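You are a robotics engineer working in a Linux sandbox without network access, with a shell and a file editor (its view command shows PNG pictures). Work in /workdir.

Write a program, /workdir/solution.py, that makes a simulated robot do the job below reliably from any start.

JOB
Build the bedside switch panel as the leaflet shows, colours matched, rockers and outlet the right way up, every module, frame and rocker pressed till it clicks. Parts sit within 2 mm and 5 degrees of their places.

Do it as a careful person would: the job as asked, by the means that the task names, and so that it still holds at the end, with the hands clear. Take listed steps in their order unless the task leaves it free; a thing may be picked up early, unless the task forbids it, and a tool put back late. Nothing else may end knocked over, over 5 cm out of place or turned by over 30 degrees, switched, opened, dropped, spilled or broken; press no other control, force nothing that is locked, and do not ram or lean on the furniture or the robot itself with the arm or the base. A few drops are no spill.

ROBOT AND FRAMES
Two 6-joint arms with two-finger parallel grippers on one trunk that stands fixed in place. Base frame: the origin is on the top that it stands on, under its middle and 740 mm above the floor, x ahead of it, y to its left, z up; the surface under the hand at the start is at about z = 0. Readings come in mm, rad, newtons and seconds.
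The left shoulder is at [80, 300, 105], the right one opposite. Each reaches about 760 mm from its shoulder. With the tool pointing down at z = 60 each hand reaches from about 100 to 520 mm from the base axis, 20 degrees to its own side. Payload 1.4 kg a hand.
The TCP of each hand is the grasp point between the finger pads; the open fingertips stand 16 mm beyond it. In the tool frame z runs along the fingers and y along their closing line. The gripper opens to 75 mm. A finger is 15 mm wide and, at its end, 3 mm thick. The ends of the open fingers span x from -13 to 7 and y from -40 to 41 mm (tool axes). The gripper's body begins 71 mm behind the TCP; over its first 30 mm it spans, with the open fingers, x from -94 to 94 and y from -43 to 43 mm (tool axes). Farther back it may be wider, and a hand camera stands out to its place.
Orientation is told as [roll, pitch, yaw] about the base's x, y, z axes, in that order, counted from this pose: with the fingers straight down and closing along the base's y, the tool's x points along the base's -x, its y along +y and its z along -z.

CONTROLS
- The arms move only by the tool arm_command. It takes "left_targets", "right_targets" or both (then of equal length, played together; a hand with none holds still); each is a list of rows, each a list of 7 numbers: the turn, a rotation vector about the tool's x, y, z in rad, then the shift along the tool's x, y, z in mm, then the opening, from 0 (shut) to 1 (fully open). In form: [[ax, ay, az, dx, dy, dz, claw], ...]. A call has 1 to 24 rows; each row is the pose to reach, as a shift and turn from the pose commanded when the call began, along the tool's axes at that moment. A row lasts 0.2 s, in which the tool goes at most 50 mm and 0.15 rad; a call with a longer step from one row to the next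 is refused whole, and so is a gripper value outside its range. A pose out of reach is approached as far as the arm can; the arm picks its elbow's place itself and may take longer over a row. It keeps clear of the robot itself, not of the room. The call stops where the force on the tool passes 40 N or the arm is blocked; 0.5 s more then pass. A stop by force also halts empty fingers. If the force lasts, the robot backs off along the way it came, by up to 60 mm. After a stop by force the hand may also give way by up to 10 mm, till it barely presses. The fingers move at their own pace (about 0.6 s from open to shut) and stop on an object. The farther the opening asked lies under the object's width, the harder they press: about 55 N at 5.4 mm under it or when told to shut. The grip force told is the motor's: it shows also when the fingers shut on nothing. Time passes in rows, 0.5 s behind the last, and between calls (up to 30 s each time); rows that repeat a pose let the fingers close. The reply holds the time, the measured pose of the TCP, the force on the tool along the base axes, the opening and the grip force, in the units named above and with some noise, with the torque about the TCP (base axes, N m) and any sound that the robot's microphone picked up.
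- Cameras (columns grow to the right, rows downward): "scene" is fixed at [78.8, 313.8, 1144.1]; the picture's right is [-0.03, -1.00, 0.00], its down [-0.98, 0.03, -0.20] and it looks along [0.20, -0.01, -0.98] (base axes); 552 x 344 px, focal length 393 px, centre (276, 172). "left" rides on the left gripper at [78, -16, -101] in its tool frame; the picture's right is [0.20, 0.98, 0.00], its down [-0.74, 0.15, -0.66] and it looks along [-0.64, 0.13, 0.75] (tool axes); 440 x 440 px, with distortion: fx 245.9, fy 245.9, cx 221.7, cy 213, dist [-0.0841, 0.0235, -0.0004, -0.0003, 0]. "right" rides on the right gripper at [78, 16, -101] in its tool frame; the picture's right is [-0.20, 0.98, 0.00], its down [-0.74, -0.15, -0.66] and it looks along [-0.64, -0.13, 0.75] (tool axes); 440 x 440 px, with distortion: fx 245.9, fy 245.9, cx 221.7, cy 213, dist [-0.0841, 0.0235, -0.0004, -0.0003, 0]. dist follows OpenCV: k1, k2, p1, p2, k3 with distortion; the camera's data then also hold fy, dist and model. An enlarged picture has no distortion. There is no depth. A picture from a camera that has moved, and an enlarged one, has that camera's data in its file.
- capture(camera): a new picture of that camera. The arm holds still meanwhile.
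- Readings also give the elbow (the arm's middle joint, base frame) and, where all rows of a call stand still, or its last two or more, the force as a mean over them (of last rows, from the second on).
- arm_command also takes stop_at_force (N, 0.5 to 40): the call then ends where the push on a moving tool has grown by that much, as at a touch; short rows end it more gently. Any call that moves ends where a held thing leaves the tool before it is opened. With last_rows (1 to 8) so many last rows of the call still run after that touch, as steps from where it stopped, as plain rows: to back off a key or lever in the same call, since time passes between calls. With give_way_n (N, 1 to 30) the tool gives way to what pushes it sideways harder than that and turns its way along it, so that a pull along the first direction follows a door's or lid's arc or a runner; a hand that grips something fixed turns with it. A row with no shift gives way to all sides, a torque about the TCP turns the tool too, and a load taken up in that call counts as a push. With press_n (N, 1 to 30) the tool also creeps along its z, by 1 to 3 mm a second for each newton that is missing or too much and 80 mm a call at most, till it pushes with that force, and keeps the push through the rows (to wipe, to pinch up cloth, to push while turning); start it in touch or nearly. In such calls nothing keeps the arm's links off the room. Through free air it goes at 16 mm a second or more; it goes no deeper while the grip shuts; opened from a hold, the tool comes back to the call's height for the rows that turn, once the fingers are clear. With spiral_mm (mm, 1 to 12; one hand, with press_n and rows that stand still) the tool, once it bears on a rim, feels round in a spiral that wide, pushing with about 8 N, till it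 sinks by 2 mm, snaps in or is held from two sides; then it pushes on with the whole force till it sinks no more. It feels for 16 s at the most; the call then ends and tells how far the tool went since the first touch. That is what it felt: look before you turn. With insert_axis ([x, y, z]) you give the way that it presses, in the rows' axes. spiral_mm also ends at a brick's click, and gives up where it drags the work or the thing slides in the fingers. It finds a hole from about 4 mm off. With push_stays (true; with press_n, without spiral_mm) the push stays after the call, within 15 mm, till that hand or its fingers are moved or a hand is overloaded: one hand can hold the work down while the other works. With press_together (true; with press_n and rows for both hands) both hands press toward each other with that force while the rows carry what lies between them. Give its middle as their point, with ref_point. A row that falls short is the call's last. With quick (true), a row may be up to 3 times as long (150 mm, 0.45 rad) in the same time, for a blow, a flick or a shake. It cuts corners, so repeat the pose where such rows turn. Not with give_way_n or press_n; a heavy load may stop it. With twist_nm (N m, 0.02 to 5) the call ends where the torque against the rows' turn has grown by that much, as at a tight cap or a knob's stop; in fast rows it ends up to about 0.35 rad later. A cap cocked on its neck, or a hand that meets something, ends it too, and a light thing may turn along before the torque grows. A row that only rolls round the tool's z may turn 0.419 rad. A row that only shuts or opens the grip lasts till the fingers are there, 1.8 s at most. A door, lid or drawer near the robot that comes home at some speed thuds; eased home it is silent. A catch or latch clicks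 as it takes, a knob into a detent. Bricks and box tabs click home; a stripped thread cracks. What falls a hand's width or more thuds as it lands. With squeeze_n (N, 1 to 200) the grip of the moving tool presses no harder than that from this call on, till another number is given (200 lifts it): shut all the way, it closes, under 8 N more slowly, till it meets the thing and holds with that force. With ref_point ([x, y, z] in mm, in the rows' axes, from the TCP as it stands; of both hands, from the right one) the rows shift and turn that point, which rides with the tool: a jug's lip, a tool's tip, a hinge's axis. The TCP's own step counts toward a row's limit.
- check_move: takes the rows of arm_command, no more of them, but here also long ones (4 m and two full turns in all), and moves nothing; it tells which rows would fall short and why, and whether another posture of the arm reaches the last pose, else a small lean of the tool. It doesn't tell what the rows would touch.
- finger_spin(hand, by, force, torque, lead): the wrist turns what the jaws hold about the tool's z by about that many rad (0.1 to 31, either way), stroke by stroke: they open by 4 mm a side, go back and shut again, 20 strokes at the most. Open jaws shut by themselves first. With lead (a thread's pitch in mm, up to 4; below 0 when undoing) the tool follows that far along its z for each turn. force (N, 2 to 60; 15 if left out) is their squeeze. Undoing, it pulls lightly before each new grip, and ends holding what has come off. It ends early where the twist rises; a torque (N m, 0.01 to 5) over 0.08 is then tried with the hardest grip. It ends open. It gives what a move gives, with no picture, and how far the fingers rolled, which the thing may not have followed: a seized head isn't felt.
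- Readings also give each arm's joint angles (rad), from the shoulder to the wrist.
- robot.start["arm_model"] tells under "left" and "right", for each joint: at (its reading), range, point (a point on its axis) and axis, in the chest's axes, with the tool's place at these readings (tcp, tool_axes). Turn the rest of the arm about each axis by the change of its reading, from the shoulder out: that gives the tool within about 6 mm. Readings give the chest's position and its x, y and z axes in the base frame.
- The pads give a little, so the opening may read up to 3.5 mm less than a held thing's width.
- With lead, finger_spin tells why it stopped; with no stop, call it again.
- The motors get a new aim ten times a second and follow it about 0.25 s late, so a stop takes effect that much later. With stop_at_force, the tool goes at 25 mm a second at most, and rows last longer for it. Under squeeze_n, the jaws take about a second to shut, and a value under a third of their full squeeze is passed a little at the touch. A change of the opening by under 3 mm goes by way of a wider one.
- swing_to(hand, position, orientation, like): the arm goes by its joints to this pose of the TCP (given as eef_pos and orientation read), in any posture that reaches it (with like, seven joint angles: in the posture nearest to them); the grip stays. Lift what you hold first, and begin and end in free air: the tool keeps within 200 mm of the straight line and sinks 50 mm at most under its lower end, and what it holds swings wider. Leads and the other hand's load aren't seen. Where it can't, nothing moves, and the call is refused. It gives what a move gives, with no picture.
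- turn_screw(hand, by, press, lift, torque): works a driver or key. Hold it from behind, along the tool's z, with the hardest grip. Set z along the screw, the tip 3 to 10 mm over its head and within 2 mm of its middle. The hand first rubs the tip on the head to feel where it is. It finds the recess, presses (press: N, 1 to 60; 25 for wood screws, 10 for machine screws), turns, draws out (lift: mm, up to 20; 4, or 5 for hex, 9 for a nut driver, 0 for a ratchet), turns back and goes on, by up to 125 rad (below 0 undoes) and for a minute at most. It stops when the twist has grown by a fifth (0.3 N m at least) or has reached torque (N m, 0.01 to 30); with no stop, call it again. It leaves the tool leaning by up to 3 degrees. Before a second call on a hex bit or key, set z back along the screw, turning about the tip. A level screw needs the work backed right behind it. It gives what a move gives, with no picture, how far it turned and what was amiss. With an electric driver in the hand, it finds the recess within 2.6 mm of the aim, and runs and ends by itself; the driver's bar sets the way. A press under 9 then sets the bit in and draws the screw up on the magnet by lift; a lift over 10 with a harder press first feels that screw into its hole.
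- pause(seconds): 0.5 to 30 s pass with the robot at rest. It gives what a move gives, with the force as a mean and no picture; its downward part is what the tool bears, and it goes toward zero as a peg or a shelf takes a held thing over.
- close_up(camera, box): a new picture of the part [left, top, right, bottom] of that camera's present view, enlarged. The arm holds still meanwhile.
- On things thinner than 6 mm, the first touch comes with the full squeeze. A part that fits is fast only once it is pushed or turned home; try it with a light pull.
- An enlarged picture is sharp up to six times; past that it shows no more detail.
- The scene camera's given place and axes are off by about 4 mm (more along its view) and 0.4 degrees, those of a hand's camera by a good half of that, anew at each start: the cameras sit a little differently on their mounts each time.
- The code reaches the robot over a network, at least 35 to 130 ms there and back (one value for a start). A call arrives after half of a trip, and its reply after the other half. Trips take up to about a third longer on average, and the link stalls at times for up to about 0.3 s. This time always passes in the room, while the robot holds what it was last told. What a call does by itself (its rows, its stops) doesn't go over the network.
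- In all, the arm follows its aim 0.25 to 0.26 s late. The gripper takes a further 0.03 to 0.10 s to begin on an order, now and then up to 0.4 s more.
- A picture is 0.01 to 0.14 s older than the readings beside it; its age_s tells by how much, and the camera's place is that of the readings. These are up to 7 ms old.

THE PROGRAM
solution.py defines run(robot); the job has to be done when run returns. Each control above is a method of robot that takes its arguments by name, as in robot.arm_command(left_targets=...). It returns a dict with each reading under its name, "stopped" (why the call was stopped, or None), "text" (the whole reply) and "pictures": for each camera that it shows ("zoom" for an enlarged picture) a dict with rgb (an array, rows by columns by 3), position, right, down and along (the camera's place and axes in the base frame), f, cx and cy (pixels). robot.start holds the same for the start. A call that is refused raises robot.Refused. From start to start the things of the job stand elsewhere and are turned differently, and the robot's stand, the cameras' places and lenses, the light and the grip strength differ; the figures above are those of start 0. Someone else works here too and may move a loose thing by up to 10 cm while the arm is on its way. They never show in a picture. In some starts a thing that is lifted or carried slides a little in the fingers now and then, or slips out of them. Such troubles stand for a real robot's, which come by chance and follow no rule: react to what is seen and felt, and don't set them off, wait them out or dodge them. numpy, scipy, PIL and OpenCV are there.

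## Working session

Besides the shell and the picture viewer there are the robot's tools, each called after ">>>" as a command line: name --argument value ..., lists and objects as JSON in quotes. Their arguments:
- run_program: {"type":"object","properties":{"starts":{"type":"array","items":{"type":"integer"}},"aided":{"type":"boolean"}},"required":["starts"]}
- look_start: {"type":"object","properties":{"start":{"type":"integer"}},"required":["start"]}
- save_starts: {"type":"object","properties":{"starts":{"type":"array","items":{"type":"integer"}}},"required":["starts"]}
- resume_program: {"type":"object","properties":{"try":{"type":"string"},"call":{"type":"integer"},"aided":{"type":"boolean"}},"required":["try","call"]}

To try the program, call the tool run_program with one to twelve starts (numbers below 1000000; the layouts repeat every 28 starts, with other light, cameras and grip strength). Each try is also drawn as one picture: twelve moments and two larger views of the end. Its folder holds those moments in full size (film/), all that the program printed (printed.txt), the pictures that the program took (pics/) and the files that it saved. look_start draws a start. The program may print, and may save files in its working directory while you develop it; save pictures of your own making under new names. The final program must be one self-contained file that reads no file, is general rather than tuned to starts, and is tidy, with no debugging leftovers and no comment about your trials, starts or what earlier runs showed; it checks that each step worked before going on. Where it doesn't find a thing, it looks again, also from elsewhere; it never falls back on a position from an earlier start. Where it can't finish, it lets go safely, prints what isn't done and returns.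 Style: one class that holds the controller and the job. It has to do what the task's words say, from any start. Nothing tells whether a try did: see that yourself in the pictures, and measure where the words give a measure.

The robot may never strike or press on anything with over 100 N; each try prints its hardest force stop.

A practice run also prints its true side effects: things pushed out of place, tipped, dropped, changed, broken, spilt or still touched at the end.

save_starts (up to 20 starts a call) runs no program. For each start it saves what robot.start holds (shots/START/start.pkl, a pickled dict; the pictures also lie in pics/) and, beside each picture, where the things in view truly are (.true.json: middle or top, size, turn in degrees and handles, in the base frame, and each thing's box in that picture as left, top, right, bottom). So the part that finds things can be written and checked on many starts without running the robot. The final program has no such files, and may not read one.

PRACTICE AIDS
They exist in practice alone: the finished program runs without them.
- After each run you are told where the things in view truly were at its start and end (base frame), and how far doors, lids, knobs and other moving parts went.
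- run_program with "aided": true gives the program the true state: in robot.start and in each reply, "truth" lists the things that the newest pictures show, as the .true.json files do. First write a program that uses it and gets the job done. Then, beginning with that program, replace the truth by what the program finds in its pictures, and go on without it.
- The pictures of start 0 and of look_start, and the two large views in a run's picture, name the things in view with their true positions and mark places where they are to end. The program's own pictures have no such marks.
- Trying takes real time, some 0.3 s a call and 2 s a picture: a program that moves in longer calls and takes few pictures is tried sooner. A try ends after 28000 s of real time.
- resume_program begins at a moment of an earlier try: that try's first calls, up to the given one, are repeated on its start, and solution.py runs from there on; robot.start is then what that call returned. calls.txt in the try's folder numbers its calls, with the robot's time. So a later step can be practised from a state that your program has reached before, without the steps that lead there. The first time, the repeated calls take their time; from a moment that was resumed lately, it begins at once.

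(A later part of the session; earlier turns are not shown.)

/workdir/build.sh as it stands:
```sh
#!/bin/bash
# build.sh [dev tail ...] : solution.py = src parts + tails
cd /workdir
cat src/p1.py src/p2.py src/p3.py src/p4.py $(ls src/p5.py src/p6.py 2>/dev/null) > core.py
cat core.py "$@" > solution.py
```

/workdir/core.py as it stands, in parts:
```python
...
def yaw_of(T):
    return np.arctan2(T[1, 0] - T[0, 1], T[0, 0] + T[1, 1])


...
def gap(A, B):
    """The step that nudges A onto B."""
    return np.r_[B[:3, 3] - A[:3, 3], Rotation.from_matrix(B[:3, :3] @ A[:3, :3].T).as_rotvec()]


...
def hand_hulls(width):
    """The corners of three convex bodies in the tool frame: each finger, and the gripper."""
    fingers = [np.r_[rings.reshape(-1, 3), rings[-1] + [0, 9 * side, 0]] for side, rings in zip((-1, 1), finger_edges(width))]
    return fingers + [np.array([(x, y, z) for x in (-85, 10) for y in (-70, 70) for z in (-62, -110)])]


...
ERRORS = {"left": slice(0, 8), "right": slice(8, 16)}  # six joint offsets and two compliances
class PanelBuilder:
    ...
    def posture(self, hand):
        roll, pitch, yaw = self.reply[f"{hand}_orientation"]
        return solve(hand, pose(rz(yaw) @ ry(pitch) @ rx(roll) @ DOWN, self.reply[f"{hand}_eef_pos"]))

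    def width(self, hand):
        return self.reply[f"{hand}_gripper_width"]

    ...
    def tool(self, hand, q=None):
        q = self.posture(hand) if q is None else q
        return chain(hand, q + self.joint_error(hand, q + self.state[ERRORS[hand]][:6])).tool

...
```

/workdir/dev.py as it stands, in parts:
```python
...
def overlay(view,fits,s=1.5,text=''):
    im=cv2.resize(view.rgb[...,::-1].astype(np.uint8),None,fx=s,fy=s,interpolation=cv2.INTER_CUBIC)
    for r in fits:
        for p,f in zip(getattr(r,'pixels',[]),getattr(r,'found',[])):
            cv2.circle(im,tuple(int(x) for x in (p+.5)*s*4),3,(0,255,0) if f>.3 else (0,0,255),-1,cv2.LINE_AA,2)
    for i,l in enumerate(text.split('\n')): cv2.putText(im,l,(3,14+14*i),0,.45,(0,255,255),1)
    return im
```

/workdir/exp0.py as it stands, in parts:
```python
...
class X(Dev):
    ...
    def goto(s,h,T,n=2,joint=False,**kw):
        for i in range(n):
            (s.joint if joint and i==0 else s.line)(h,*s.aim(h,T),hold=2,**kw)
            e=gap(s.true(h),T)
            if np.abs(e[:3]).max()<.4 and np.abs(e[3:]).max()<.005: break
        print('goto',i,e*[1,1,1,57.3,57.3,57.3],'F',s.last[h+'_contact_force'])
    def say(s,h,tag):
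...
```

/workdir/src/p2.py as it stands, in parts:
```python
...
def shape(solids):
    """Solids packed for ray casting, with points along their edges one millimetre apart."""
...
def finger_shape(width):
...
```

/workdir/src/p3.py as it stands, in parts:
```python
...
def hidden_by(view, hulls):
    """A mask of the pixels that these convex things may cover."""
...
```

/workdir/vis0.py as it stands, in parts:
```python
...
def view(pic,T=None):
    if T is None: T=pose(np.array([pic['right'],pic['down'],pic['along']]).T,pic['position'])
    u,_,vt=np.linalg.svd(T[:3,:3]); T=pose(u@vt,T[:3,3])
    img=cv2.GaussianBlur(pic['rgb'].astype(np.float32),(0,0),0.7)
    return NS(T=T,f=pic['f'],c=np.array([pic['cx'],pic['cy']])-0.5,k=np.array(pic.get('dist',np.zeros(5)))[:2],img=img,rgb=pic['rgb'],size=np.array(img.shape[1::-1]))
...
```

```bash
cd /workdir && cat src/p5*.py
```

```text
    # Looking.

    def lens(self, hand, q):
        """The hand's camera at posture q, without a picture."""
        return Record(**{**vars(self.arms[hand].lens), "T": self.tool(hand, q) @ self.arms[hand].lens.T})

    def look(self, hand, centre=None, radius=None):
        """A picture from the hand's camera; given a centre, a close-up of the ball around it."""
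        arm, q = self.arms[hand], self.posture(hand)
        if centre is None:
            picture = self.robot.capture(camera=hand)["pictures"][hand]
        else:
            lens = self.lens(hand, q)
            half = np.clip(lens.f * radius / norm(centre - lens.T[:3, 3]), 40, lens.size.min() / 2 - 1)
            middle = np.clip(project(lens, centre), half, lens.size - half)
            box = [int(edge) for edge in np.r_[middle - half, middle + half]]
            picture = self.robot.close_up(camera=hand, box=box)["pictures"]["zoom"]
        view = make_view(picture, inv(chain(hand, q).tool) @ camera_pose(picture))
        view.T[:3, 3] += 0 if arm.shift is None else arm.shift
        view.hand, view.mount, view.hand_shape = hand, view.T, finger_shape(self.width(hand))
        view.hidden = hidden_by(view, hand_hulls(self.width(hand)))
        self.align(view)
        return view

    def align(self, view):
        """Sets the newest view where the present estimate puts the hand."""
        view.tool = self.tool(view.hand)
        view.T, view.fingers = view.tool @ view.mount, [(view.hand_shape, view.tool)]

    def measure_mount(self, hand):
        """Finds from a picture of the open fingers how the camera really sits on the hand."""
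        view = self.look(hand, apply(self.tool(hand), (-10, 0, -8)), 68)
        seen = fit(view, view.hand_shape, view.tool, spread(view.tool, 2.2, 0.002), rounds=4)
        if seen.score > 0.3:
            self.arms[hand].shift = -(inv(view.tool) @ seen.T)[:3, 3]

    @property
    def box(self):
        return flat(*self.state[BOX])

    def panel(self):
        """The shape of the box with the parts that have clicked home."""
        return joined([(self.bare_box, np.eye(4))] + [(part.shape, part.seat) for part in self.parts if part.seated])

    def uncertainty(self, view, T, is_box=False):
        """How errors of the state would shift a thing at T as the view shows it, and that shift's covariance."""
        q = self.posture(view.hand)
        arm = chain(view.hand, q + self.joint_error(view.hand, q))
        J = np.c_[np.cross(arm.axes, T[:3, 3] - arm.points), arm.axes].T
        H = np.zeros((6, len(self.state)))
        H[:, ERRORS[view.hand]] = -np.c_[J, J[:, 1:3] * gravity_load(view.hand, q)]
        H[[0, 1, 5], BOX] = np.eye(3) * is_box
        return H, H @ self.doubt @ H.T + spread(T, 1.0, 0.006, view.tool[:3, 3])

    def learn(self, view, seen):
        """Refines the estimate of the box and of the arm's errors from a fit; gives the box as seen."""
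        H, covariance = self.uncertainty(view, self.box, is_box=True)
        gain, in_hand = self.doubt @ H.T @ inv(covariance + seen.covariance), inv(view.tool) @ seen.T
        self.state += gain @ gap(self.box, seen.T)
        self.doubt -= gain @ H @ self.doubt
        self.arms[view.hand].calibrated = True
        self.align(view)
        for part in self.parts:
            self.update_pose(part)
        return view.tool @ in_hand

    def sight_box(self, view, others=()):
        """Measures the box where it is expected; None if it doesn't show there."""
        self.doubt[BOX, BOX] += np.diag([1.0, 1.0, 0.004]) ** 2
        covariance = self.uncertainty(view, self.box, is_box=True)[1]
        seen = fit(view, self.panel(), self.box, covariance, [*view.fingers, *others], rounds=4)
        return self.learn(view, seen) if seen.score > 0.42 and seen.length > 250 else None

    def find_box(self, view):
        """Searches a whole picture for the box."""
        model, guesses = self.panel(), candidates(view, skin(self.bare_box, BOX_SIZE, 3.0, 0.05), 6, np.arange(-np.pi, 0, 0.09), 3)
        fits = [fit(view, model, T, spread(T, (18, 6, 6), (0.03, 0.03, 0.05)), view.fingers, rounds=4, limit=300)
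                for _, guess in guesses for T in (guess, guess @ flat(0, 0, np.pi))]
        fits = [seen for seen in fits if seen.score > 0.45 and seen.length > 700]
        if fits:
            best = max(fits, key=lambda seen: seen.score)
            self.state[BOX] = *best.T[:2, 3], yaw_of(best.T)
            self.doubt[BOX, :] = self.doubt[:, BOX] = 0
            self.doubt[BOX, BOX] = np.diag([100, 100, 0.3]) ** 2
            self.box_found = True
            self.learn(view, best)

    def recognise(self, view, part, guess, shift, turn):
        """Measures a part that stands near the guess, and notes it; None if that part isn't there."""
        others = view.fingers + [(other.shape, other.pose) for other in self.loose() if other is not part
                                 and norm(other.pose[:2, 3] - guess[:2, 3]) < 90]
        covariance = self.uncertainty(view, guess)[1] + spread(guess, (shift, shift, 0.3), (0.003, 0.003, turn))
        seen = fit(view, part.shape, guess, covariance, others, limit=300)
        turned = [seen.T @ flat(0, 0, k * QUARTER) for k in range(4 // len(part.turns))]
        best = max(turned, key=lambda T: likeness(view, part, T))
        if best is not turned[0]:
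            seen = fit(view, part.shape, best, spread(best, 1.5, 0.02), others, limit=300)
        if seen.score < 0.42 or likeness(view, part, seen.T) < 0.45:
            return None
        part.sighting = Record(hand=view.hand, q=self.posture(view.hand), eye=view.mount[:3, 3], T=inv(view.tool) @ seen.T)
        self.update_pose(part)
        return seen.T

    def update_pose(self, part):
        """Puts a part on the table along the line on which it was last seen."""
        if part.sighting:
            tool = self.tool(part.sighting.hand, part.sighting.q)
            eye, T = apply(tool, part.sighting.eye), tool @ part.sighting.T
            ray = apply(T, part.face * UP) - eye
            part.pose = flat(*(eye + ray * (part.face - eye[2]) / ray[2])[:2], yaw_of(T))

    def loose(self):
        return [part for part in self.parts if part.pose is not None]

    def blocks(self, but=None):
        """The poses and sizes of what stands on the table."""
        box = [(self.box, (*BOX_SIZE[:2], 20)), (self.box, (347, 89, 70))] if self.box_found else []
        return box + [(part.pose, part.size) for part in self.loose() if part is not but]

    def scan(self, view):
        """Searches a whole picture for the parts that are missing, and checks each find in a close-up."""
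        missing = [part for part in self.parts if part.pose is None and not part.placed and part is not self.arms[view.hand].load]
        close_ups, guesses = [], {}
        for part in sorted(missing, key=lambda part: ("frame", "rocker", "module").index(part.kind)):
            key = "frame" if part.kind == "frame" else part.name
            if key not in guesses:
                yaws = np.arange(0, 2 * np.pi / len(part.turns), np.pi / 12)
                guesses[key] = candidates(view, part.skin, 3, yaws, 7 if part.kind == "frame" else 4)
            while guesses[key] and part.pose is None:
                score, guess = guesses[key].pop(0)
                ball = np.array([[*guess[:2, 3], 5, part.size[0] / 4]])
                taken = any(block_distance(ball, T, size) < 0 for T, size in self.blocks())
                if score < 0.42 or taken or self.box_found and norm(guess[:2, 3] - self.box[:2, 3]) > 560:
                    continue
                corners = apply(guess, np.c_[rect(0, 0, *np.add(part.size[:2], 16)), np.full(4, part.face)])
                if not in_sight(view, corners).all():
                    continue
                if not any(in_sight(close_up, corners).all() for close_up in close_ups):
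                    close_ups.append(self.look(view.hand, guess[:3, 3], 170))
                self.recognise(next((c for c in close_ups if in_sight(c, corners).all()), view), part, guess, 4, 0.15)

    def vantage(self, hands, cells, weights):
        """The high posture from which one of these hands sees the most of the weighted cells."""
        options = []
        for hand in hands:
            balls, obstacles = self.outline(hand, OPEN), self.obstacles(hand, parked=True)
            for q in [VANTAGE * [1, 1, 1, 1, side, side] + [turn, 0, 0, 0, 0, 0]
                      for side in (1, -1) for turn in np.arange(-1.2, 1.3, 0.2)]:
                if self.room(hand, q, balls, obstacles).least > 10:
                    lens = self.lens(hand, q)
                    pixels = project(lens, cells)
                    shown = within(lens, pixels, 25) & (pixels[:, 1] < 170 + 0.5 * np.abs(pixels[:, 0] - 220))
                    gain = (weights * shown).sum() * (1.0 if hand == self.active else 0.5)
                    options.append((gain, hand, q, shown))
        return max(options, key=lambda option: option[0])[1:]

    def survey(self, done, hands=HANDS, near=None):
        """Looks over the table from one high posture after another, until done() holds."""
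        cells = np.stack(np.meshgrid(np.arange(80, 600, 25), np.arange(-500, 900, 25), 20), axis=-1).reshape(-1, 3)
        unseen = np.ones(len(cells))
        for _ in range(10):
            if done():
                return
            if near is not None:
                weights = np.exp(-norm(cells[:, :2] - near[:2], axis=1) / 70)
            elif self.box_found:
                weights = np.abs(cells[:, 1] - self.box[1, 3]) < 400
            else:
                weights = (cells[:, 0] < 400) & (np.abs(cells[:, 1]) < 600)
            hand, q, shown = self.vantage(hands, cells, weights * unseen)
            unseen[shown] *= 0.15
            arm = self.arms[hand]
            self.make_room(hand)
            self.travel(hand, q, None if arm.load else OPEN if arm.shift is None else 0)
            if arm.shift is None and not arm.load:
                self.measure_mount(hand)
                self.grip(hand, 0)
            view = self.look(hand)
            view.tones = tones(view)
            if not self.box_found:
                self.find_box(view)
            else:
                self.sight_box(view)
            self.scan(view)
            if self.box_found and not self.begun:
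                self.set_limits()
        if not done():
            raise RuntimeError("something of the kit is not to be seen")

    def set_limits(self):
        """The hands keep to the area that the kit takes up, as nothing else is known to be free."""
        y = [part.pose[1, 3] for part in self.loose()] + [self.box[1, 3] - 250, self.box[1, 3] + 250]
        x = [part.pose[0, 3] for part in self.loose() if part.kind == "frame"] + [self.box[0, 3] + 150]
        self.limits = Record(left=max(y) + 55, right=min(y) - 55, far=max(x) + 48)
```

```bash
cd /workdir && cat src/p6*.py
```

```text
    # Choosing grasps and places.

    def effort(self, hand, T, rise, balls, obstacles, blocks=(), force=0.0):
        """How awkward it is to work at T and up to a rise above it; infinite where it can't be done."""
        if slack(solve(hand, T)) < -0.1:
            return np.inf
        low, high = self.aim(hand, T), self.aim(hand, lifted(T, rise))
        if low is None or high is None:
            return np.inf
        tight = min(slack(low), slack(high), slack(low + force * yielding(hand, low, T[:3, 3])) + 0.05)
        room = self.room(hand, low, balls, obstacles, blocks)
        if tight < 0.045 or room.things < 1.5:
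            return np.inf
        lean = np.arccos(min(-T[2, 2], 1))
        return 3 * lean + 8 * max(0, 0.15 - tight) + 0.2 * max(0, 12 - room.things) + 0.3 * max(0, -room.edge)

    def seating(self, hand, part, grasp, held, obstacles):
        """The least effort to seat a part that is held so, and the pose in the box that it takes then."""
        options = [(np.inf, None)]
        for turn in part.turns:
            square = part.size[0] == 45
            if (square or (turn + grasp.turn) % 2 == 0) and abs(grasp.tilt) < 0.6:
                goal = part.seat @ flat(0, 0, turn * QUARTER)
                effort = self.effort(hand, self.box @ goal @ inv(held), part.entry + 10,
                                     hand_balls(hand, grasp.width), obstacles, force=22)
                options.append((effort + 3 * abs(grasp.tilt), goal))
        return min(options, key=lambda option: option[0])

    def ways(self, part):
        """Each hand and grasp for a part, with the effort that is left once it is held so."""
        ways = []
        for hand in HANDS:
            obstacles = self.obstacles(hand, parked=True)
            ways += [Record(hand=hand, grasp=grasp, obstacles=obstacles, balls=hand_balls(hand, grasp.width + 20),
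                            toll=1.5 * grasp.failures + 0.7 * (hand != self.active),
                            rest=self.seating(hand, part, grasp, inv(grasp.T), obstacles)[0]) for grasp in part.grasps]
        by_regrasp = min(way.rest + way.toll for way in ways) + REGRASP
        if by_regrasp == np.inf:
            raise RuntimeError(f"no hand reaches the place of the {part.name}")
        for way in ways:
            way.rest = min(way.rest, by_regrasp) + way.toll
        return sorted(ways, key=lambda way: way.rest), by_regrasp

    def best_way(self, ways, T, blocks, best=(np.inf, None)):
        """The way to pick up a part at T that leaves the least effort in all."""
        blocks = [(P, size) for P, size in blocks if norm(P[:2, 3] - T[:2, 3]) < 130 + size[0] / 2]
        for way in ways:
            if way.rest < best[0]:
                effort = way.rest + self.effort(way.hand, T @ way.grasp.T, HOVER, way.balls, way.obstacles, blocks)
                best = min(best, (effort, way), key=lambda option: option[0])
        return best

    def free_spot(self, hand, part, ways):
        """A pose on the table at which to put the held part down for a better grasp."""
        arm, blocks, obstacles = self.arms[hand], self.blocks(but=part), self.obstacles(hand, parked=True)
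        balls, seat = hand_balls(hand, arm.grasp.width + 16), (self.box @ part.seat)[:2, 3]
        radius = np.hypot(*part.size[:2]) / 2 + 22
        spots = [(x, y) for x in np.arange(135, self.limits.far - radius, 35)
                 for y in np.arange(self.limits.right + 55, self.limits.left - 55, 35)
                 if min(block_distance(np.array([(x, y, 5, radius)]), T, size) for T, size in blocks) > 0]
        spots.sort(key=lambda spot: abs(norm(spot - ROOT[hand][:2]) - 330) + abs(norm(spot - ROOT[ways[0].hand][:2]) - 330)
                   + 0.3 * norm(spot - seat))
        best = (np.inf, None)
        for count, (x, y) in enumerate(spots):
            if best[0] < ways[0].rest + 0.15 * count + 0.3:
                break
            for yaw in np.arange(0, 2 * np.pi, np.pi / 8):
                T = flat(x, y, yaw)
                effort = self.effort(hand, T @ inv(arm.held), HOVER, balls, obstacles, blocks)
                if effort < best[0] - ways[0].rest:
                    margin = 0.5 * abs(self.aim(hand, T @ inv(arm.held))[5]) / 2
                    onward, way = self.best_way(ways, T, blocks, (best[0] - effort - margin, None))
                    best = (effort + margin + onward, T) if way else best
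        if best[1] is None:
            raise RuntimeError(f"there is no free spot for the {part.name}")
        return best[1]

    # The steps of the job.

    def take(self, part):
        """Picks a part up from the table, unless it turns out to stand otherwise than was thought."""
        way = self.best_way(self.ways(part)[0], part.pose, self.blocks(but=part))[1]
        if way is None:
            raise RuntimeError(f"there is no grasp for the {part.name}")
        hand, grasp, arm, expected = way.hand, way.grasp, self.arms[way.hand], part.pose
        if not arm.calibrated:
            return self.survey(lambda: arm.calibrated, [hand], self.box[:3, 3])
        self.make_room(hand)
        grasp.failures += 1
        self.travel(hand, self.reach(hand, lifted(expected @ grasp.T, HOVER)), grasp.width + 20)
        view = self.look(hand, apply(expected, part.face * UP), part.size[1] / 2 + 40)
        seen = self.recognise(view, part, expected, 4, 0.08) 
        if seen is None:
            grasp.failures -= 1
            return self.lose(part, expected[:3, 3])
        change = gap(expected, part.pose)
        if norm(change[:2]) > 15 or abs(change[5]) > 0.25:
            grasp.failures -= 1
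            return None
        T = seen @ grasp.T
        self.settle(hand, lifted(T, 14), tolerance=1.5)
        self.stroke(hand, T, np.linspace(12, 0, 7), 0.8, T[:3, 3])
        if gap(T, self.tool(hand))[2] > 4:
            raise RuntimeError(f"the fingers met something at the {part.name}")
        self.grip(hand, 0)
        if abs(self.width(hand) - grasp.width + 1.4) > 3:
            self.grip(hand, grasp.width + 20)
            raise RuntimeError(f"the fingers missed the {part.name}")
        arm.load, arm.grasp, arm.held = part, grasp, inv(self.tool(hand)) @ seen
        grasp.failures -= 1
        part.last_seen, part.pose, part.sighting = part.pose[:3, 3], None, None

    def lose(self, part, near):
        part.last_seen, part.pose, part.sighting = near, None, None

    def sight_load(self, hand, others):
        """Measures how the held part sits in the fingers; gives the close-up."""
        arm = self.arms[hand]
        view = self.look(hand, (self.tool(hand) @ arm.held)[:3, 3], 60 + 0.4 * arm.load.size[1])
        T = view.tool @ arm.held
        for doubt in (1, 3):
            covariance = spread(pose(view.tool[:3, :3], T[:3, 3]), (2 * doubt, 1, 2 * doubt), (0.02, 0.05 * doubt, 0.02), view.tool[:3, 3])
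            seen = fit(view, arm.load.shape, T, covariance, view.fingers + others, limit=300)
            if seen.score > 0.42:
                arm.held = inv(view.tool) @ seen.T
                return view
        raise RuntimeError(f"the {arm.load.name} doesn't show in the hand")

    def put_down(self, hand, spot):
        """Sets the held part on the table."""
        arm = self.arms[hand]
        part = arm.load
        self.travel(hand, self.reach(hand, lifted(spot @ inv(arm.held), HOVER)))
        self.sight_load(hand, [])
        T = spot @ inv(arm.held)
        self.stroke(hand, T, np.linspace(HOVER - 3, -2, 10), np.linspace(0, 3, 10), spot[:3, 3])
        T = self.tool(hand)
        if (T @ arm.held)[2, 3] > 7:
            raise RuntimeError(f"the spot for the {part.name} is not free")
        self.stroke(hand, T, [0], 0.5, spot[:3, 3])
        self.let_go(hand, 16)
        part.pose = flat(*(T @ arm.held)[:2, 3], yaw_of(T @ arm.held))

    def let_go(self, hand, wider):
        self.arms[hand].load = None
        self.grip(hand, self.arms[hand].grasp.width + wider)

    def line_up(self, hand, goal, box):
        """Brings the held part just over its place, by close-ups of both; gives the box as seen from there."""
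        arm = self.arms[hand]
        for attempt in range(5):
            self.settle(hand, lifted(box @ goal @ inv(arm.held), arm.load.entry + 5))
            view = self.sight_load(hand, [(self.panel(), box)])
            held = view.tool @ arm.held
            seen = fit(view, self.panel(), box, spread(box, 2, 0.01, held[:3, 3]), view.fingers + [(arm.load.shape, held)])
            if seen.score < 0.42:
                raise RuntimeError("the box is not where it was")
            box, miss = seen.T, gap(seen.T @ goal, held)
            if norm(miss[:2]) < 0.5 + 0.1 * attempt and norm(miss[3:]) < 0.03:
                break
        return box

    def insert(self, hand, goal):
        """Lowers the held part into its place, presses it in as far as the grip allows, and lets go."""
        arm = self.arms[hand]
        part = arm.load
        self.travel(hand, self.reach(hand, lifted(self.box @ goal @ inv(arm.held), part.entry + 16), lean=True))
        view = self.sight_load(hand, [(self.panel(), self.box)])
        box = self.sight_box(view, [(part.shape, view.tool @ arm.held)])
        if box is None:
            self.box_found = False
            return
        for _ in range(3):
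            box = self.line_up(hand, goal, box)
            T, centre = box @ goal @ inv(arm.held), (box @ goal)[:3, 3]
            lowest = max(part.rim - 6, part.rest - 1)
            heights = np.r_[np.arange(part.entry + 4, lowest, -1.1), lowest, lowest]
            self.stroke(hand, T, heights, np.r_[np.full(len(heights) - 2, 0.5), 1.5, 3], centre)
            if part.kind == "rocker" or gap(T, self.tool(hand))[2] < part.rim - 2.5:
                break
            self.stroke(hand, T, [part.rim, part.entry + 5], 0, centre)
        else:
            raise RuntimeError(f"the {part.name} doesn't go in")
        self.clicked = False
        if part.kind == "module":
            self.stroke(hand, T, np.r_[np.linspace(lowest, part.rest, 5), np.linspace(part.rest, 0, 8)],
                        np.r_[np.full(5, 3), np.linspace(4, 24, 8)], centre)
        depth = gap(T, self.tool(hand))[2]
        self.stroke(hand, T, [max(depth, 0)] * 3, [8, 3, 1] if part.kind == "module" else 1, centre)
        self.let_go(hand, 7)
        part.placed, part.seated, part.box = True, self.clicked and depth < 3, (hand, box)
        self.stroke(hand, T, [6, 12, 18], 0, centre)

    def press(self, part):
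        """Presses on a part that lies in its place till it clicks."""
        hand, box = part.box
        seat, now, obstacles = box @ part.seat, self.tool(hand), self.obstacles(hand)
        turns = range(4) if part.size[0] > 40 else (0, 2)
        poses = [seat @ finger_pose(turn, tilt, part.face) for turn in turns for tilt in TILTS]
        T = min(poses, key=lambda T: 3 * norm(gap(now, T)[3:]) + self.effort(hand, T, 16, hand_balls(hand, part.span), obstacles, force=25))
        if norm(gap(now, T)[3:]) > 0.45:
            self.travel(hand, self.reach(hand, lifted(T, 16)), part.span)
        self.move(hand, [self.reach(hand, lifted(T, 16))], part.span)
        for force in (22, 30):
            self.settle(hand, lifted(T, 14), tolerance=2)
            self.stroke(hand, T, np.r_[np.linspace(12, 3, 5), np.linspace(3, 0, 6)], np.r_[np.zeros(5), np.linspace(3, force, 6)], seat[:3, 3])
            depth = gap(T, self.tool(hand))[2]
            self.stroke(hand, T, [0, 0, 0, 8, 16], [force / 2, force / 5, 0, 0, 0], seat[:3, 3])
            if self.clicked:
                part.seated = True
                return
        raise RuntimeError(f"the {part.name} doesn't click")

    def advance(self, part):
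        """Takes the next step toward seating a part."""
        hand, arm = self.active, self.arms[self.active]
        if arm.load and self.width(hand) < arm.grasp.width - 6:
            arm.load = None
            self.lose(part, self.tool(hand)[:3, 3])
        if not self.box_found:
            self.survey(lambda: self.box_found, [hand] if arm.load else HANDS, self.box[:3, 3])
        elif part.placed:
            self.press(part)
        elif arm.load:
            ways, by_regrasp = self.ways(part)
            effort, goal = self.seating(hand, part, arm.grasp, arm.held, self.obstacles(hand))
            if effort < by_regrasp + 1:
                self.insert(hand, goal)
            else:
                self.put_down(hand, self.free_spot(hand, part, ways))
        elif part.pose is None:
            self.survey(lambda: part.pose is not None, near=part.last_seen)
        else:
            self.take(part)

    def build(self):
        self.survey(lambda: self.box_found and len(self.loose()) == len(self.parts))
        self.begun = True
        for part in self.parts:
            if part.kind == "frame":
                self.choose_frame(part)
            for _ in range(16):
                try:
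                    self.advance(part)
                except (RuntimeError, self.robot.Refused) as trouble:
                    print(f"{part.name}: {trouble}")
                if part.seated:
                    break
            else:
                return

    def choose_frame(self, part):
        """Frames are alike: this gang gets the loose one that lies farthest toward its end of the box."""
        frames = [other for other in self.loose() if other.kind == "frame"]
        if frames:
            other = min(frames, key=lambda frame: (inv(self.box) @ frame.pose)[0, 3])
            (part.pose, part.sighting), (other.pose, other.sighting) = (other.pose, other.sighting), (part.pose, part.sighting)

    def finish(self):
        """Lets go of what is held, withdraws, and tells what is left undone."""
        self.travel(self.active, PARKED)
        undone = [part.name for part in self.parts if not part.seated]
        print("Not done: " + ", ".join(undone) if undone else "The panel is built.")


def run(robot):
    builder = PanelBuilder(robot)
    try:
        builder.build()
    except (RuntimeError, robot.Refused) as trouble:
        print(trouble)
    builder.finish()
```

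```bash
cd /workdir && cat dev.py t4.py x1.py pr.sh; ls runs; ls runs/016 runs/016/* | head -40; cat shots/0/pics/000_scene.true.json | head -c 1500
```

```text
"""offline helpers"""
import pickle,json,glob,os,time,sys
from core import *
np.set_printoptions(precision=2,suppress=True,linewidth=170)
NAMES={'red switch module':'red module','green switch module':'green module','blue switch module':'blue module','yellow switch module':'yellow module','grey switch module':'grey module','outlet module':'outlet','do-not-disturb rocker':'red rocker','make-up-room rocker':'green rocker','bed lamp rocker':'blue rocker','desk lamp rocker':'yellow rocker','master rocker':'grey rocker','switch box':'box'}
def layout(s):
    seen=[]
    for f in glob.glob(f'shots/{s%28}/pics/*.true.json'): seen+=json.load(open(f))['things']
    if os.path.exists('extra.json'): seen+=json.load(open('extra.json')).get(str(s%28),[])
    out={}; fr=set()
    for t in seen:
        T=flat(*t['centre'][:2],np.radians(t['yaw']))
        if t['name']=='cover frame': fr.add((t['centre'][1],t['centre'][0],t['yaw']))
        elif t['name'] in NAMES: out[NAMES[t['name']]]=T
    for k,(y,x,a) in enumerate(sorted(fr,reverse=True)): out[f'frame {k+1}']=flat(x,y,np.radians(a))
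    return out
def overlay(view,fits,s=1.5,text=''):
    im=cv2.resize(view.rgb[...,::-1].astype(np.uint8),None,fx=s,fy=s,interpolation=cv2.INTER_CUBIC)
    for r in fits:
        for p,f in zip(getattr(r,'pixels',[]),getattr(r,'found',[])):
            cv2.circle(im,tuple(int(x) for x in (p+.5)*s*4),3,(0,255,0) if f>.3 else (0,0,255),-1,cv2.LINE_AA,2)
    for i,l in enumerate(text.split('\n')): cv2.putText(im,l,(3,14+14*i),0,.45,(0,255,255),1)
    return im
"""planner study on true layouts"""
from dev import *
def true_clear(b,h,q,balls,y0):
    w,l=arm_balls(h,q,balls); x,y,z,r=np.r_[w,l[-1:]].T
    wall=(y0+460-y-r).min()
    dy=np.maximum(np.maximum(y0-205-y,y-y0-235),0); dx=(535+.44*z-x)*.915
    leaf=(np.where(z>295+r,999,np.where(dy>0,np.hypot(dy,np.maximum(dx,0)),dx))-r).min()
    bot=block_distance(np.c_[x,y,z,r],flat(345,y0-495),(200,50,130))
    return np.array([wall,leaf,bot])
for s in [int(a) for a in sys.argv[1:]] or range(28):
    t=time.time(); L=layout(s); b=PanelBuilder(Record(start=pickle.load(open(f'shots/{s}/start.pkl','rb'))))
    b.state[BOX]=*L['box'][:2,3],yaw_of(L['box']); b.box_found=True; y0=min((0,50,100,300,400),key=lambda y:abs(y-L['box'][1,3]))
    rng=np.random.default_rng(s); b.state[:6]=rng.normal(0,np.radians([1,1,1,2,2,2])); b.state[8:14]=rng.normal(0,np.radians([1,1,1,2,2,2]))
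    for p in b.parts: p.pose=L.get(p.name)
    b.set_limits(); out=[]; worst=np.full(3,999.); Q={h:PARKED for h in HANDS}
    b.posture=lambda h:Q[h]; b.reply=dict(b.reply)
    def go(h,T,balls):
        global worst
        Q[HANDS[h=='left']]=PARKED; b.active=h; q=b.reach(h,T,True); path=[Q[h]]+b.route(h,Q[h],q,balls); Q[h]=q
        for u,v in zip(path,path[1:]):
            for m in np.linspace(u,v,5): worst=np.minimum(worst,true_clear(b,h,m+b.joint_error(h,m),balls,y0))
    def at(h,T,balls):
        global worst
        worst=np.minimum(worst,true_clear(b,h,solve(h,T),balls,y0))
    for p in b.parts:
        if p.pose is None: continue
        txt=p.name[:2]+p.kind[0]+':'
        try:
          for k in range(4):
            ways,re=b.ways(p); c,w=b.best_way(ways,p.pose,b.blocks(p))
            if w is None: txt+='NOGRASP'; break
            h=w.hand; a=b.arms[h]; go(h,lifted(p.pose@w.grasp.T,HOVER),w.balls); at(h,p.pose@w.grasp.T,w.balls); a.load,a.grasp,a.held=p,w.grasp,inv(w.grasp.T); p.pose=None
            txt+=h[0].upper()+('%d'%round(w.grasp.tilt*10) if w.grasp.tilt else '')
            e,goal=b.seating(h,p,a.grasp,a.held,b.obstacles(h,True)); balls=b.outline(h,a.grasp.width)
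            if e<re+1:
                go(h,lifted(b.box@goal@inv(a.held),p.entry+16),balls); a.load=None; txt+='(%.0f)'%c if c>6 else ''; break
            T=b.free_spot(h,p,ways); go(h,lifted(T@inv(a.held),HOVER),balls); at(h,T@inv(a.held),balls); p.pose=T; a.load=None; txt+='>'
        except RuntimeError as e: txt+=' ERR '+str(e); b.arms['left'].load=b.arms['right'].load=None
        out.append(txt)
    print(s,y0,' '.join(o for o in out if not o.endswith(':L') and not o.endswith(':R')),'| clear',worst.round(),'%.0fs'%(time.time()-t),flush=True)


import pickle, time
def run(robot):
    b = PanelBuilder(robot); log = []
    box = [t for t in robot.start['truth'] if t['name'] == 'switch box'][0]['centre']
    def shot(h, box=None):
        r = robot.capture(camera=h) if box is None else robot.close_up(camera=h, box=box)
        log.append(dict(h=h, q=b.posture(h), w=b.width(h), pic=r['pictures'][h if box is None else 'zoom'], truth=r.get('truth')))
    try:
        todo = [('left', 0, 1), ('left', -0.3, -1)]
        if box[1] > 250: todo += [('left', 0.45, -1), ('left', 0.5, 1)]
        else: todo += [('left', -0.7, -1), ('right', 0.6, 1), ('right', 0.0, -1)]
        for i, (h, turn, side) in enumerate(todo):
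            if i == 2: b.limits.left = box[1] + 380
            if h == 'right' and not b.arms['left'].parked: b.travel('left', PARKED); b.arms['left'].parked = True
            t = time.time()
            b.travel(h, VANTAGE * [1, 1, 1, 1, side, side] + [turn, 0, 0, 0, 0, 0], 75)
            print(h, turn, side, b.tool(h)[:3, 3].round(), (b.arms[h].command - b.posture(h)).round(3), round(time.time() - t, 1), b.reply['t'])
            shot(h)
            if i == 0 or (h == 'right' and side == 1): shot(h, [90, 130, 350, 390])
    finally:
        pickle.dump(dict(log=log, truth=robot.start['truth']), open('log.pkl', 'wb'))
#!/bin/bash
R=$(ls -d runs/* | tail -1); sed -E 's/"(left|right) joints allow[^]]*\],? ?//' $R/printed.txt | cut -c1-${1:-260}
004_start27
005_start27
006_start27
007_start27
008_start27
009_start27
010_start27
011_start27
012_start27
013_start27
014_start4
015_start27
016_start28
016_start29
016_start31
016_start34
{"time_s": 0.0, "things": [{"name": "switch box", "centre": [250.0, 321.0, 26.0], "size": [380.0, 120.0, 52.0], "yaw": -84.0, "tilt": 0, "foot_top_z": [0.0, 52.0], "box": [203, 162, 338, 221]}, {"name": "red switch module", "centre": [127.0, 571.0, 18.0], "size": [22.0, 45.0, 36.0], "yaw": 118.0, "tilt": 0, "foot_top_z": [0.0, 36.0], "box": [175, 228, 190, 246]}, {"name": "do-not-disturb rocker", "centre": [218.0, 23.0, 5.0], "size": [22.0, 44.0, 10.0], "yaw": 79.0, "tilt": 0, "foot_top_z": [0.0, 10.0], "box": [368, 191, 377, 207]}, {"name": "green switch module", "centre": [395.0, 684.0, 18.0], "size": [22.0, 45.0, 36.0], "yaw": -112.0, "tilt": 0, "foot_top_z": [0.0, 36.0], "box": [138, 137, 153, 155]}, {"name": "make-up-room rocker", "centre": [232.0, 67.0, 5.0], "size": [22.0, 44.0, 10.0], "yaw": -98.0, "tilt": 0, "foot_top_z": [0.0, 10.0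], "box": [353, 187, 362, 203]}, {"name": "blue switch module", "centre": [393.0, 522.0, 18.0], "size": [22.0, 45.0, 36.0], "yaw": -175.0, "tilt": 0, "foot_top_z": [0.0, 36.0], "box": [192, 140, 209, 150]}, {"name": "bed lamp rocker", "centre": [284.0, -18.0, 5.0], "size": [22.0, 44.0, 10.0], "yaw": -47.0, "tilt": 0, "foot_top_z": [0.0, 10.0], "box": [377, 169, 393, 184]}, {"name": "yellow switch module", "centre": [189.0, 586.0, 18.0], "size": [22.0, 45.0, 36.0], "yaw": 16.0, "tilt": 0, "foot_top_z": [0.0, 36.0], "box": [168, 209, 187, 221]}, {"name": "desk lamp rocker", "centre": [347.0, 57.0, 5.0], "size": [22.0, 44.0, 10.0], "yaw": -11ls: cannot access 'runs/016': No such file or directory
ls: cannot access 'runs/016/*': No such file or directory
```

```bash
cd /workdir && cat > tail.py <<'EOF'


# ---- development logging (not part of the final program)
import pickle, time, traceback, os, sys
np.set_printoptions(precision=2, suppress=True, linewidth=200)
NAMES={'red switch module':'red module','green switch module':'green module','blue switch module':'blue module','yellow switch module':'yellow module','grey switch module':'grey module','outlet module':'outlet','do-not-disturb rocker':'red rocker','make-up-room rocker':'green rocker','bed lamp rocker':'blue rocker','desk lamp rocker':'yellow rocker','master rocker':'grey rocker','switch box':'box'}
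class Dev: f=None; b=None; truth={}; frames=[]; views=[]; calls=0; t=0; fits=[]; depth=0; t0=time.time()
def log(*a):
    Dev.f.write('%4d %5.0f '%(Dev.calls,Dev.t)+'  '*Dev.depth+' '.join(str(x) for x in a)+'\n'); Dev.f.flush()
def note_truth(r):
    if r.get('truth'):
        fr=[t for t in r['truth'] if t['name']=='cover frame']
        Dev.frames=fr or Dev.frames
        for t in r['truth']:
            if t['name'] in NAMES: Dev.truth[NAMES[t['name']]]=t
def vs_truth(name,T):
    if T is None: return 'None'
    t=Dev.truth.get(name)
    if name.startswith('frame') and Dev.frames: t=min(Dev.frames,key=lambda t:norm(np.array(t['centre'][:2])-T[:2,3]))
    s='(%.0f %.0f %.0f %.0fdeg)'%(*T[:3,3],np.degrees(yaw_of(T)))
    if t:
        m=90 if name.startswith('frame') else 180 if 'module' in name else 360
        s+=' err %.1f %.1f %.1fdeg foot %.0f tilt %s'%(*(T[:2,3]-t['centre'][:2]),(np.degrees(yaw_of(T))-t['yaw']+m/2)%m-m/2,t['foot_top_z'][0],t['tilt'])
    return s
class Spy:
    def __init__(s,r): s.r=r; s.start=r.start; s.Refused=r.Refused; note_truth(r.start)
    def __getattr__(s,n):
        def call(**k):
            Dev.calls+=1
            try: r=getattr(s.r,n)(**k)
            except s.Refused as e: log('REFUSED',n,e); raise
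            Dev.t=r.get('t',Dev.t); note_truth(r)
            odd={a:b for a,b in r.items() if not a.startswith(('left_','right_','chest')) and a not in ('t','text','pictures','truth') and b is not None}
            if odd: log('!',n,str(odd)[:400])
            return r
        return call
_fit,_likeness=fit,likeness
def fit(view,model,guess,cov,others=(),**k):
    r=_fit(view,model,guess,cov,others,**k); g=gap(guess,r.T)
    log('fit v%d n%d score %.2f len %.0f step'%(getattr(view,'no',-1),len(model.points),r.score,r.length),g[:3].round(1),np.degrees(g[3:]).round(1))
    if hasattr(view,'no'): Dev.views[view.no]['fits'].append(dict(T=r.T,guess=guess,cov=cov,n=len(model.points),score=r.score,pixels=getattr(r,'pixels',[]),found=getattr(r,'found',[]),covariance=r.covariance,tool=view.tool,eye=view.T.copy()))
    return r
def likeness(view,part,T):
    r=_likeness(view,part,T); log('likeness',part.name,'%.2f'%r); return r
def brief(x):
    if isinstance(x,np.ndarray): return '(%.0f %.0f %.0f)'%tuple(x[:3,3]) if x.shape==(4,4) else str(x.round(2))
    if isinstance(x,Record): return getattr(x,'name','v%s'%getattr(x,'no',''))
    return str(x) if isinstance(x,(str,int,float,bool,type(None))) else '.'
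def wrap(name,after=None,enter=True):
    f=getattr(PanelBuilder,name,None)
    if f is None: return
    def g(self,*a,**k):
        if enter: log(name,*map(brief,a)); Dev.depth+=1
        try: r=f(self,*a,**k)
        except Exception as e:
            if enter: log('raised',repr(e)[:200])
            raise
        finally:
            if enter: Dev.depth-=1
        if after: after(self,r,*a,**k)
        return r
    setattr(PanelBuilder,name,g)
def a_look(b,v,hand,*a,**k):
    v.no=len(Dev.views); arm=b.arms[hand]
    Dev.views.append(dict(no=v.no,call=Dev.calls,hand=hand,q=b.posture(hand),w=b.width(hand),rgb=v.rgb.astype(np.uint8),f=v.f,centre=v.centre,k=v.k,T=v.T.copy(),mount=v.mount.copy(),tool=v.tool,fits=[],truth=dict(Dev.truth),frames=list(Dev.frames),state=b.state.copy(),doubt=b.doubt.copy(),load=arm.load and arm.load.name,held=arm.held,seated=[p.name for p in b.parts if p.seated]))
    log('look v%d'%v.no,hand,'f %.0f'%v.f)
def a_settle(b,r,hand,T,*a,**k):
    g=gap(T,b.tool(hand)); log('settled miss',g[:3].round(1),np.degrees(g[3:]).round(1))
def a_stroke(b,r,hand,T,h,f,p,*a,**k):
    g=gap(T,b.tool(hand)); log('stroke to h %.1f F %.1f: at'%(np.ravel(h)[-1],np.ravel(f)[-1]),g[:3].round(1),np.degrees(g[3:]).round(1),'force',b.reply[hand+'_contact_force'],'w',b.width(hand))
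def a_load(b,r,hand,*a,**k):
    arm=b.arms[hand]; g=gap(inv(arm.grasp.T),arm.held); log('held off',g[:3].round(1),np.degrees(g[3:]).round(1))
wrap('look',a_look,False); wrap('settle',a_settle,False); wrap('stroke',a_stroke,False); wrap('sight_load',a_load,False)
wrap('learn',lambda b,r,*a:log('box',vs_truth('box',b.box),'errs',np.degrees(b.state[ERRORS[b.active]]).round(1)),False)
wrap('recognise',lambda b,r,v,p,*a,**k:log('recognise',p.name,vs_truth(p.name,p.pose if r is not None else None)),False)
wrap('measure_mount',lambda b,r,h:log('mount',b.arms[h].shift),False)
wrap('grip',lambda b,r,h,o:log('grip',o,'->',b.width(h)),False)
wrap('travel',lambda b,r,h,q,*a,**k:log('travelled',h,q.round(2),b.tool(h)[:3,3].round()),False)
wrap('best_way',lambda b,r,ways,T,bl,*a:a or r[1] and log('way',r[1].hand,'turn',r[1].grasp.turn,'tilt',r[1].grasp.tilt,'effort %.1f'%r[0]),False)
for n in ('survey','take','put_down','insert','press','line_up','finish','lose','resync','inspect','rescue','drag','pull_out'): wrap(n)
_run=run
def run(robot):
    Dev.f=open('dev.txt','w')
    try: _run(Spy(robot))
    except Exception: log(traceback.format_exc()); print(traceback.format_exc()[-600:])
    finally:
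        log('real time %.0f'%(time.time()-Dev.t0)); pickle.dump(Dev.views,open('views.pkl','wb'))
EOF
cat >> dev.py <<'EOF'
def load_views(run):
    d=sorted(glob.glob(f'runs/{run}*'))[-1]; return pickle.load(open(d+'/views.pkl','rb'))
def as_view(d):
    rgb=d['rgb'].astype(np.float32)
    v=Record(T=d['T'],f=d['f'],centre=d['centre'],k=d['k'],rgb=rgb,image=cv2.GaussianBlur(rgb,(0,0),0.7),size=np.array(rgb.shape[1::-1]),hand=d['hand'],mount=d['mount'],tool=d['tool'])
    v.hand_shape=finger_shape(d['w']); v.fingers=[(v.hand_shape,v.tool)]; v.hidden=hidden_by(Record(**{**vars(v),'T':v.mount}),hand_hulls(d['w']))
    return v
EOF
cat > sv.py <<'EOF'
"""sv.py run cols scale view numbers... -> v/o.png (overlay of logged fits; suffix r = raw)"""
from dev import *
V=load_views(sys.argv[1]); cols=int(sys.argv[2]); s=float(sys.argv[3]); ims=[]
for a in sys.argv[4:]:
    d=V[int(a.rstrip('r'))]; v=Record(rgb=d['rgb']); k=s*440/max(d['rgb'].shape[:2])
    im=overlay(v,[] if a.endswith('r') else [Record(**f) for f in d['fits']],k,'v%d '%d['no']+' '.join('%.2f'%f['score'] for f in d['fits']))
    c=np.zeros((int(440*s),int(440*s),3),np.uint8); im=im[:len(c),:len(c)]; c[:im.shape[0],:im.shape[1]]=im; ims.append(c)
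while len(ims)%cols: ims.append(ims[0]*0)
cv2.imwrite('v/o.png',np.vstack([np.hstack(ims[i:i+cols]) for i in range(0,len(ims),cols)]))
EOF
./build.sh tail.py && python3 -c "import solution"
```

```text
(no output)
```

>>> run_program --starts '[28]' --aided true

```text
start 28: the program ran to its end; ended at 107 s after 48 calls; force stops 0; side effects: none; picture: runs/017_start28/film.png
truly, at the start (base frame, mm): switch box middle [250.0, 321.0, 26.0], turned -84.0 degrees; red switch module middle [127.0, 571.0, 18.0], turned 118.0 degrees; do-not-disturb rocker middle [218.0, 23.0, 5.0], turned 79.0 degrees; green switch module middle [395.0, 684.0, 18.0], turned -112.0 degrees; make-up-room rocker middle [232.0, 67.0, 5.0], turned -98.0 degrees; blue switch module middle [393.0, 522.0, 18.0], turned -175.0 degrees; bed lamp rocker middle [284.0, -18.0, 5.0], turned -47.0 degrees; yellow switch module middle [189.0, 586.0, 18.0], turned 16.0 degrees; desk lamp rocker middle [347.0, 57.0, 5.0], turned -114.0 degrees; grey switch module middle [330.0, 564.0, 18.0], turned -94.0 degrees; master rocker middle [434.0, -19.0, 5.0], turned 40.0 degrees; outlet module middle [283.0, 646.0, 18.0], turned 104.0 degrees; cover frame middle [474.0, 519.0, 6.0], turned 102.0 degrees; cover frame middle [415.0, 385.0, 6.0], turned -95.0 degrees; cover frame middle [416.0, 254.0, 6.0], turned -97.0 degrees; cover frame middle [446.0, 133.0, 6.0], turned -93.0 degrees
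truly, at the end (base frame, mm): switch box middle [250.0, 321.0, 26.0], turned -84.0 degrees; red switch module middle [127.0, 571.0, 18.0], turned 118.0 degrees; do-not-disturb rocker middle [218.0, 23.0, 5.0], turned 79.0 degrees; green switch module middle [395.0, 684.0, 18.0], turned -112.0 degrees; make-up-room rocker middle [232.0, 67.0, 5.0], turned -98.0 degrees; blue switch module middle [393.0, 522.0, 18.0], turned -175.0 degrees; bed lamp rocker middle [284.0, -18.0, 5.0], turned -47.0 degrees; yellow switch module middle [189.0, 586.0, 18.0], turned 16.0 degrees; desk lamp rocker middle [347.0, 57.0, 5.0], turned -114.0 degrees; grey switch module middle [330.0, 564.0, 18.0], turned -94.0 degrees; master rocker middle [434.0, -19.0, 5.0], turned 40.0 degrees; outlet module middle [283.0, 646.0, 18.0], turned 104.0 degrees; cover frame middle [474.0, 519.0, 6.0], turned 102.0 degrees; cover frame middle [415.0, 385.0, 6.0], turned -95.0 degrees; cover frame middle [416.0, 254.0, 6.0], turned -97.0 degrees; cover frame middle [446.0, 133.0, 6.0], turned -93.0 degrees
something of the kit is not to be seen
Not done: red module, green module, blue module, yellow module, grey module, outlet, frame 1, frame 2, frame 3, frame 4, red rocker, green rocker, blue rocker, yellow rocker, grey rocker
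```

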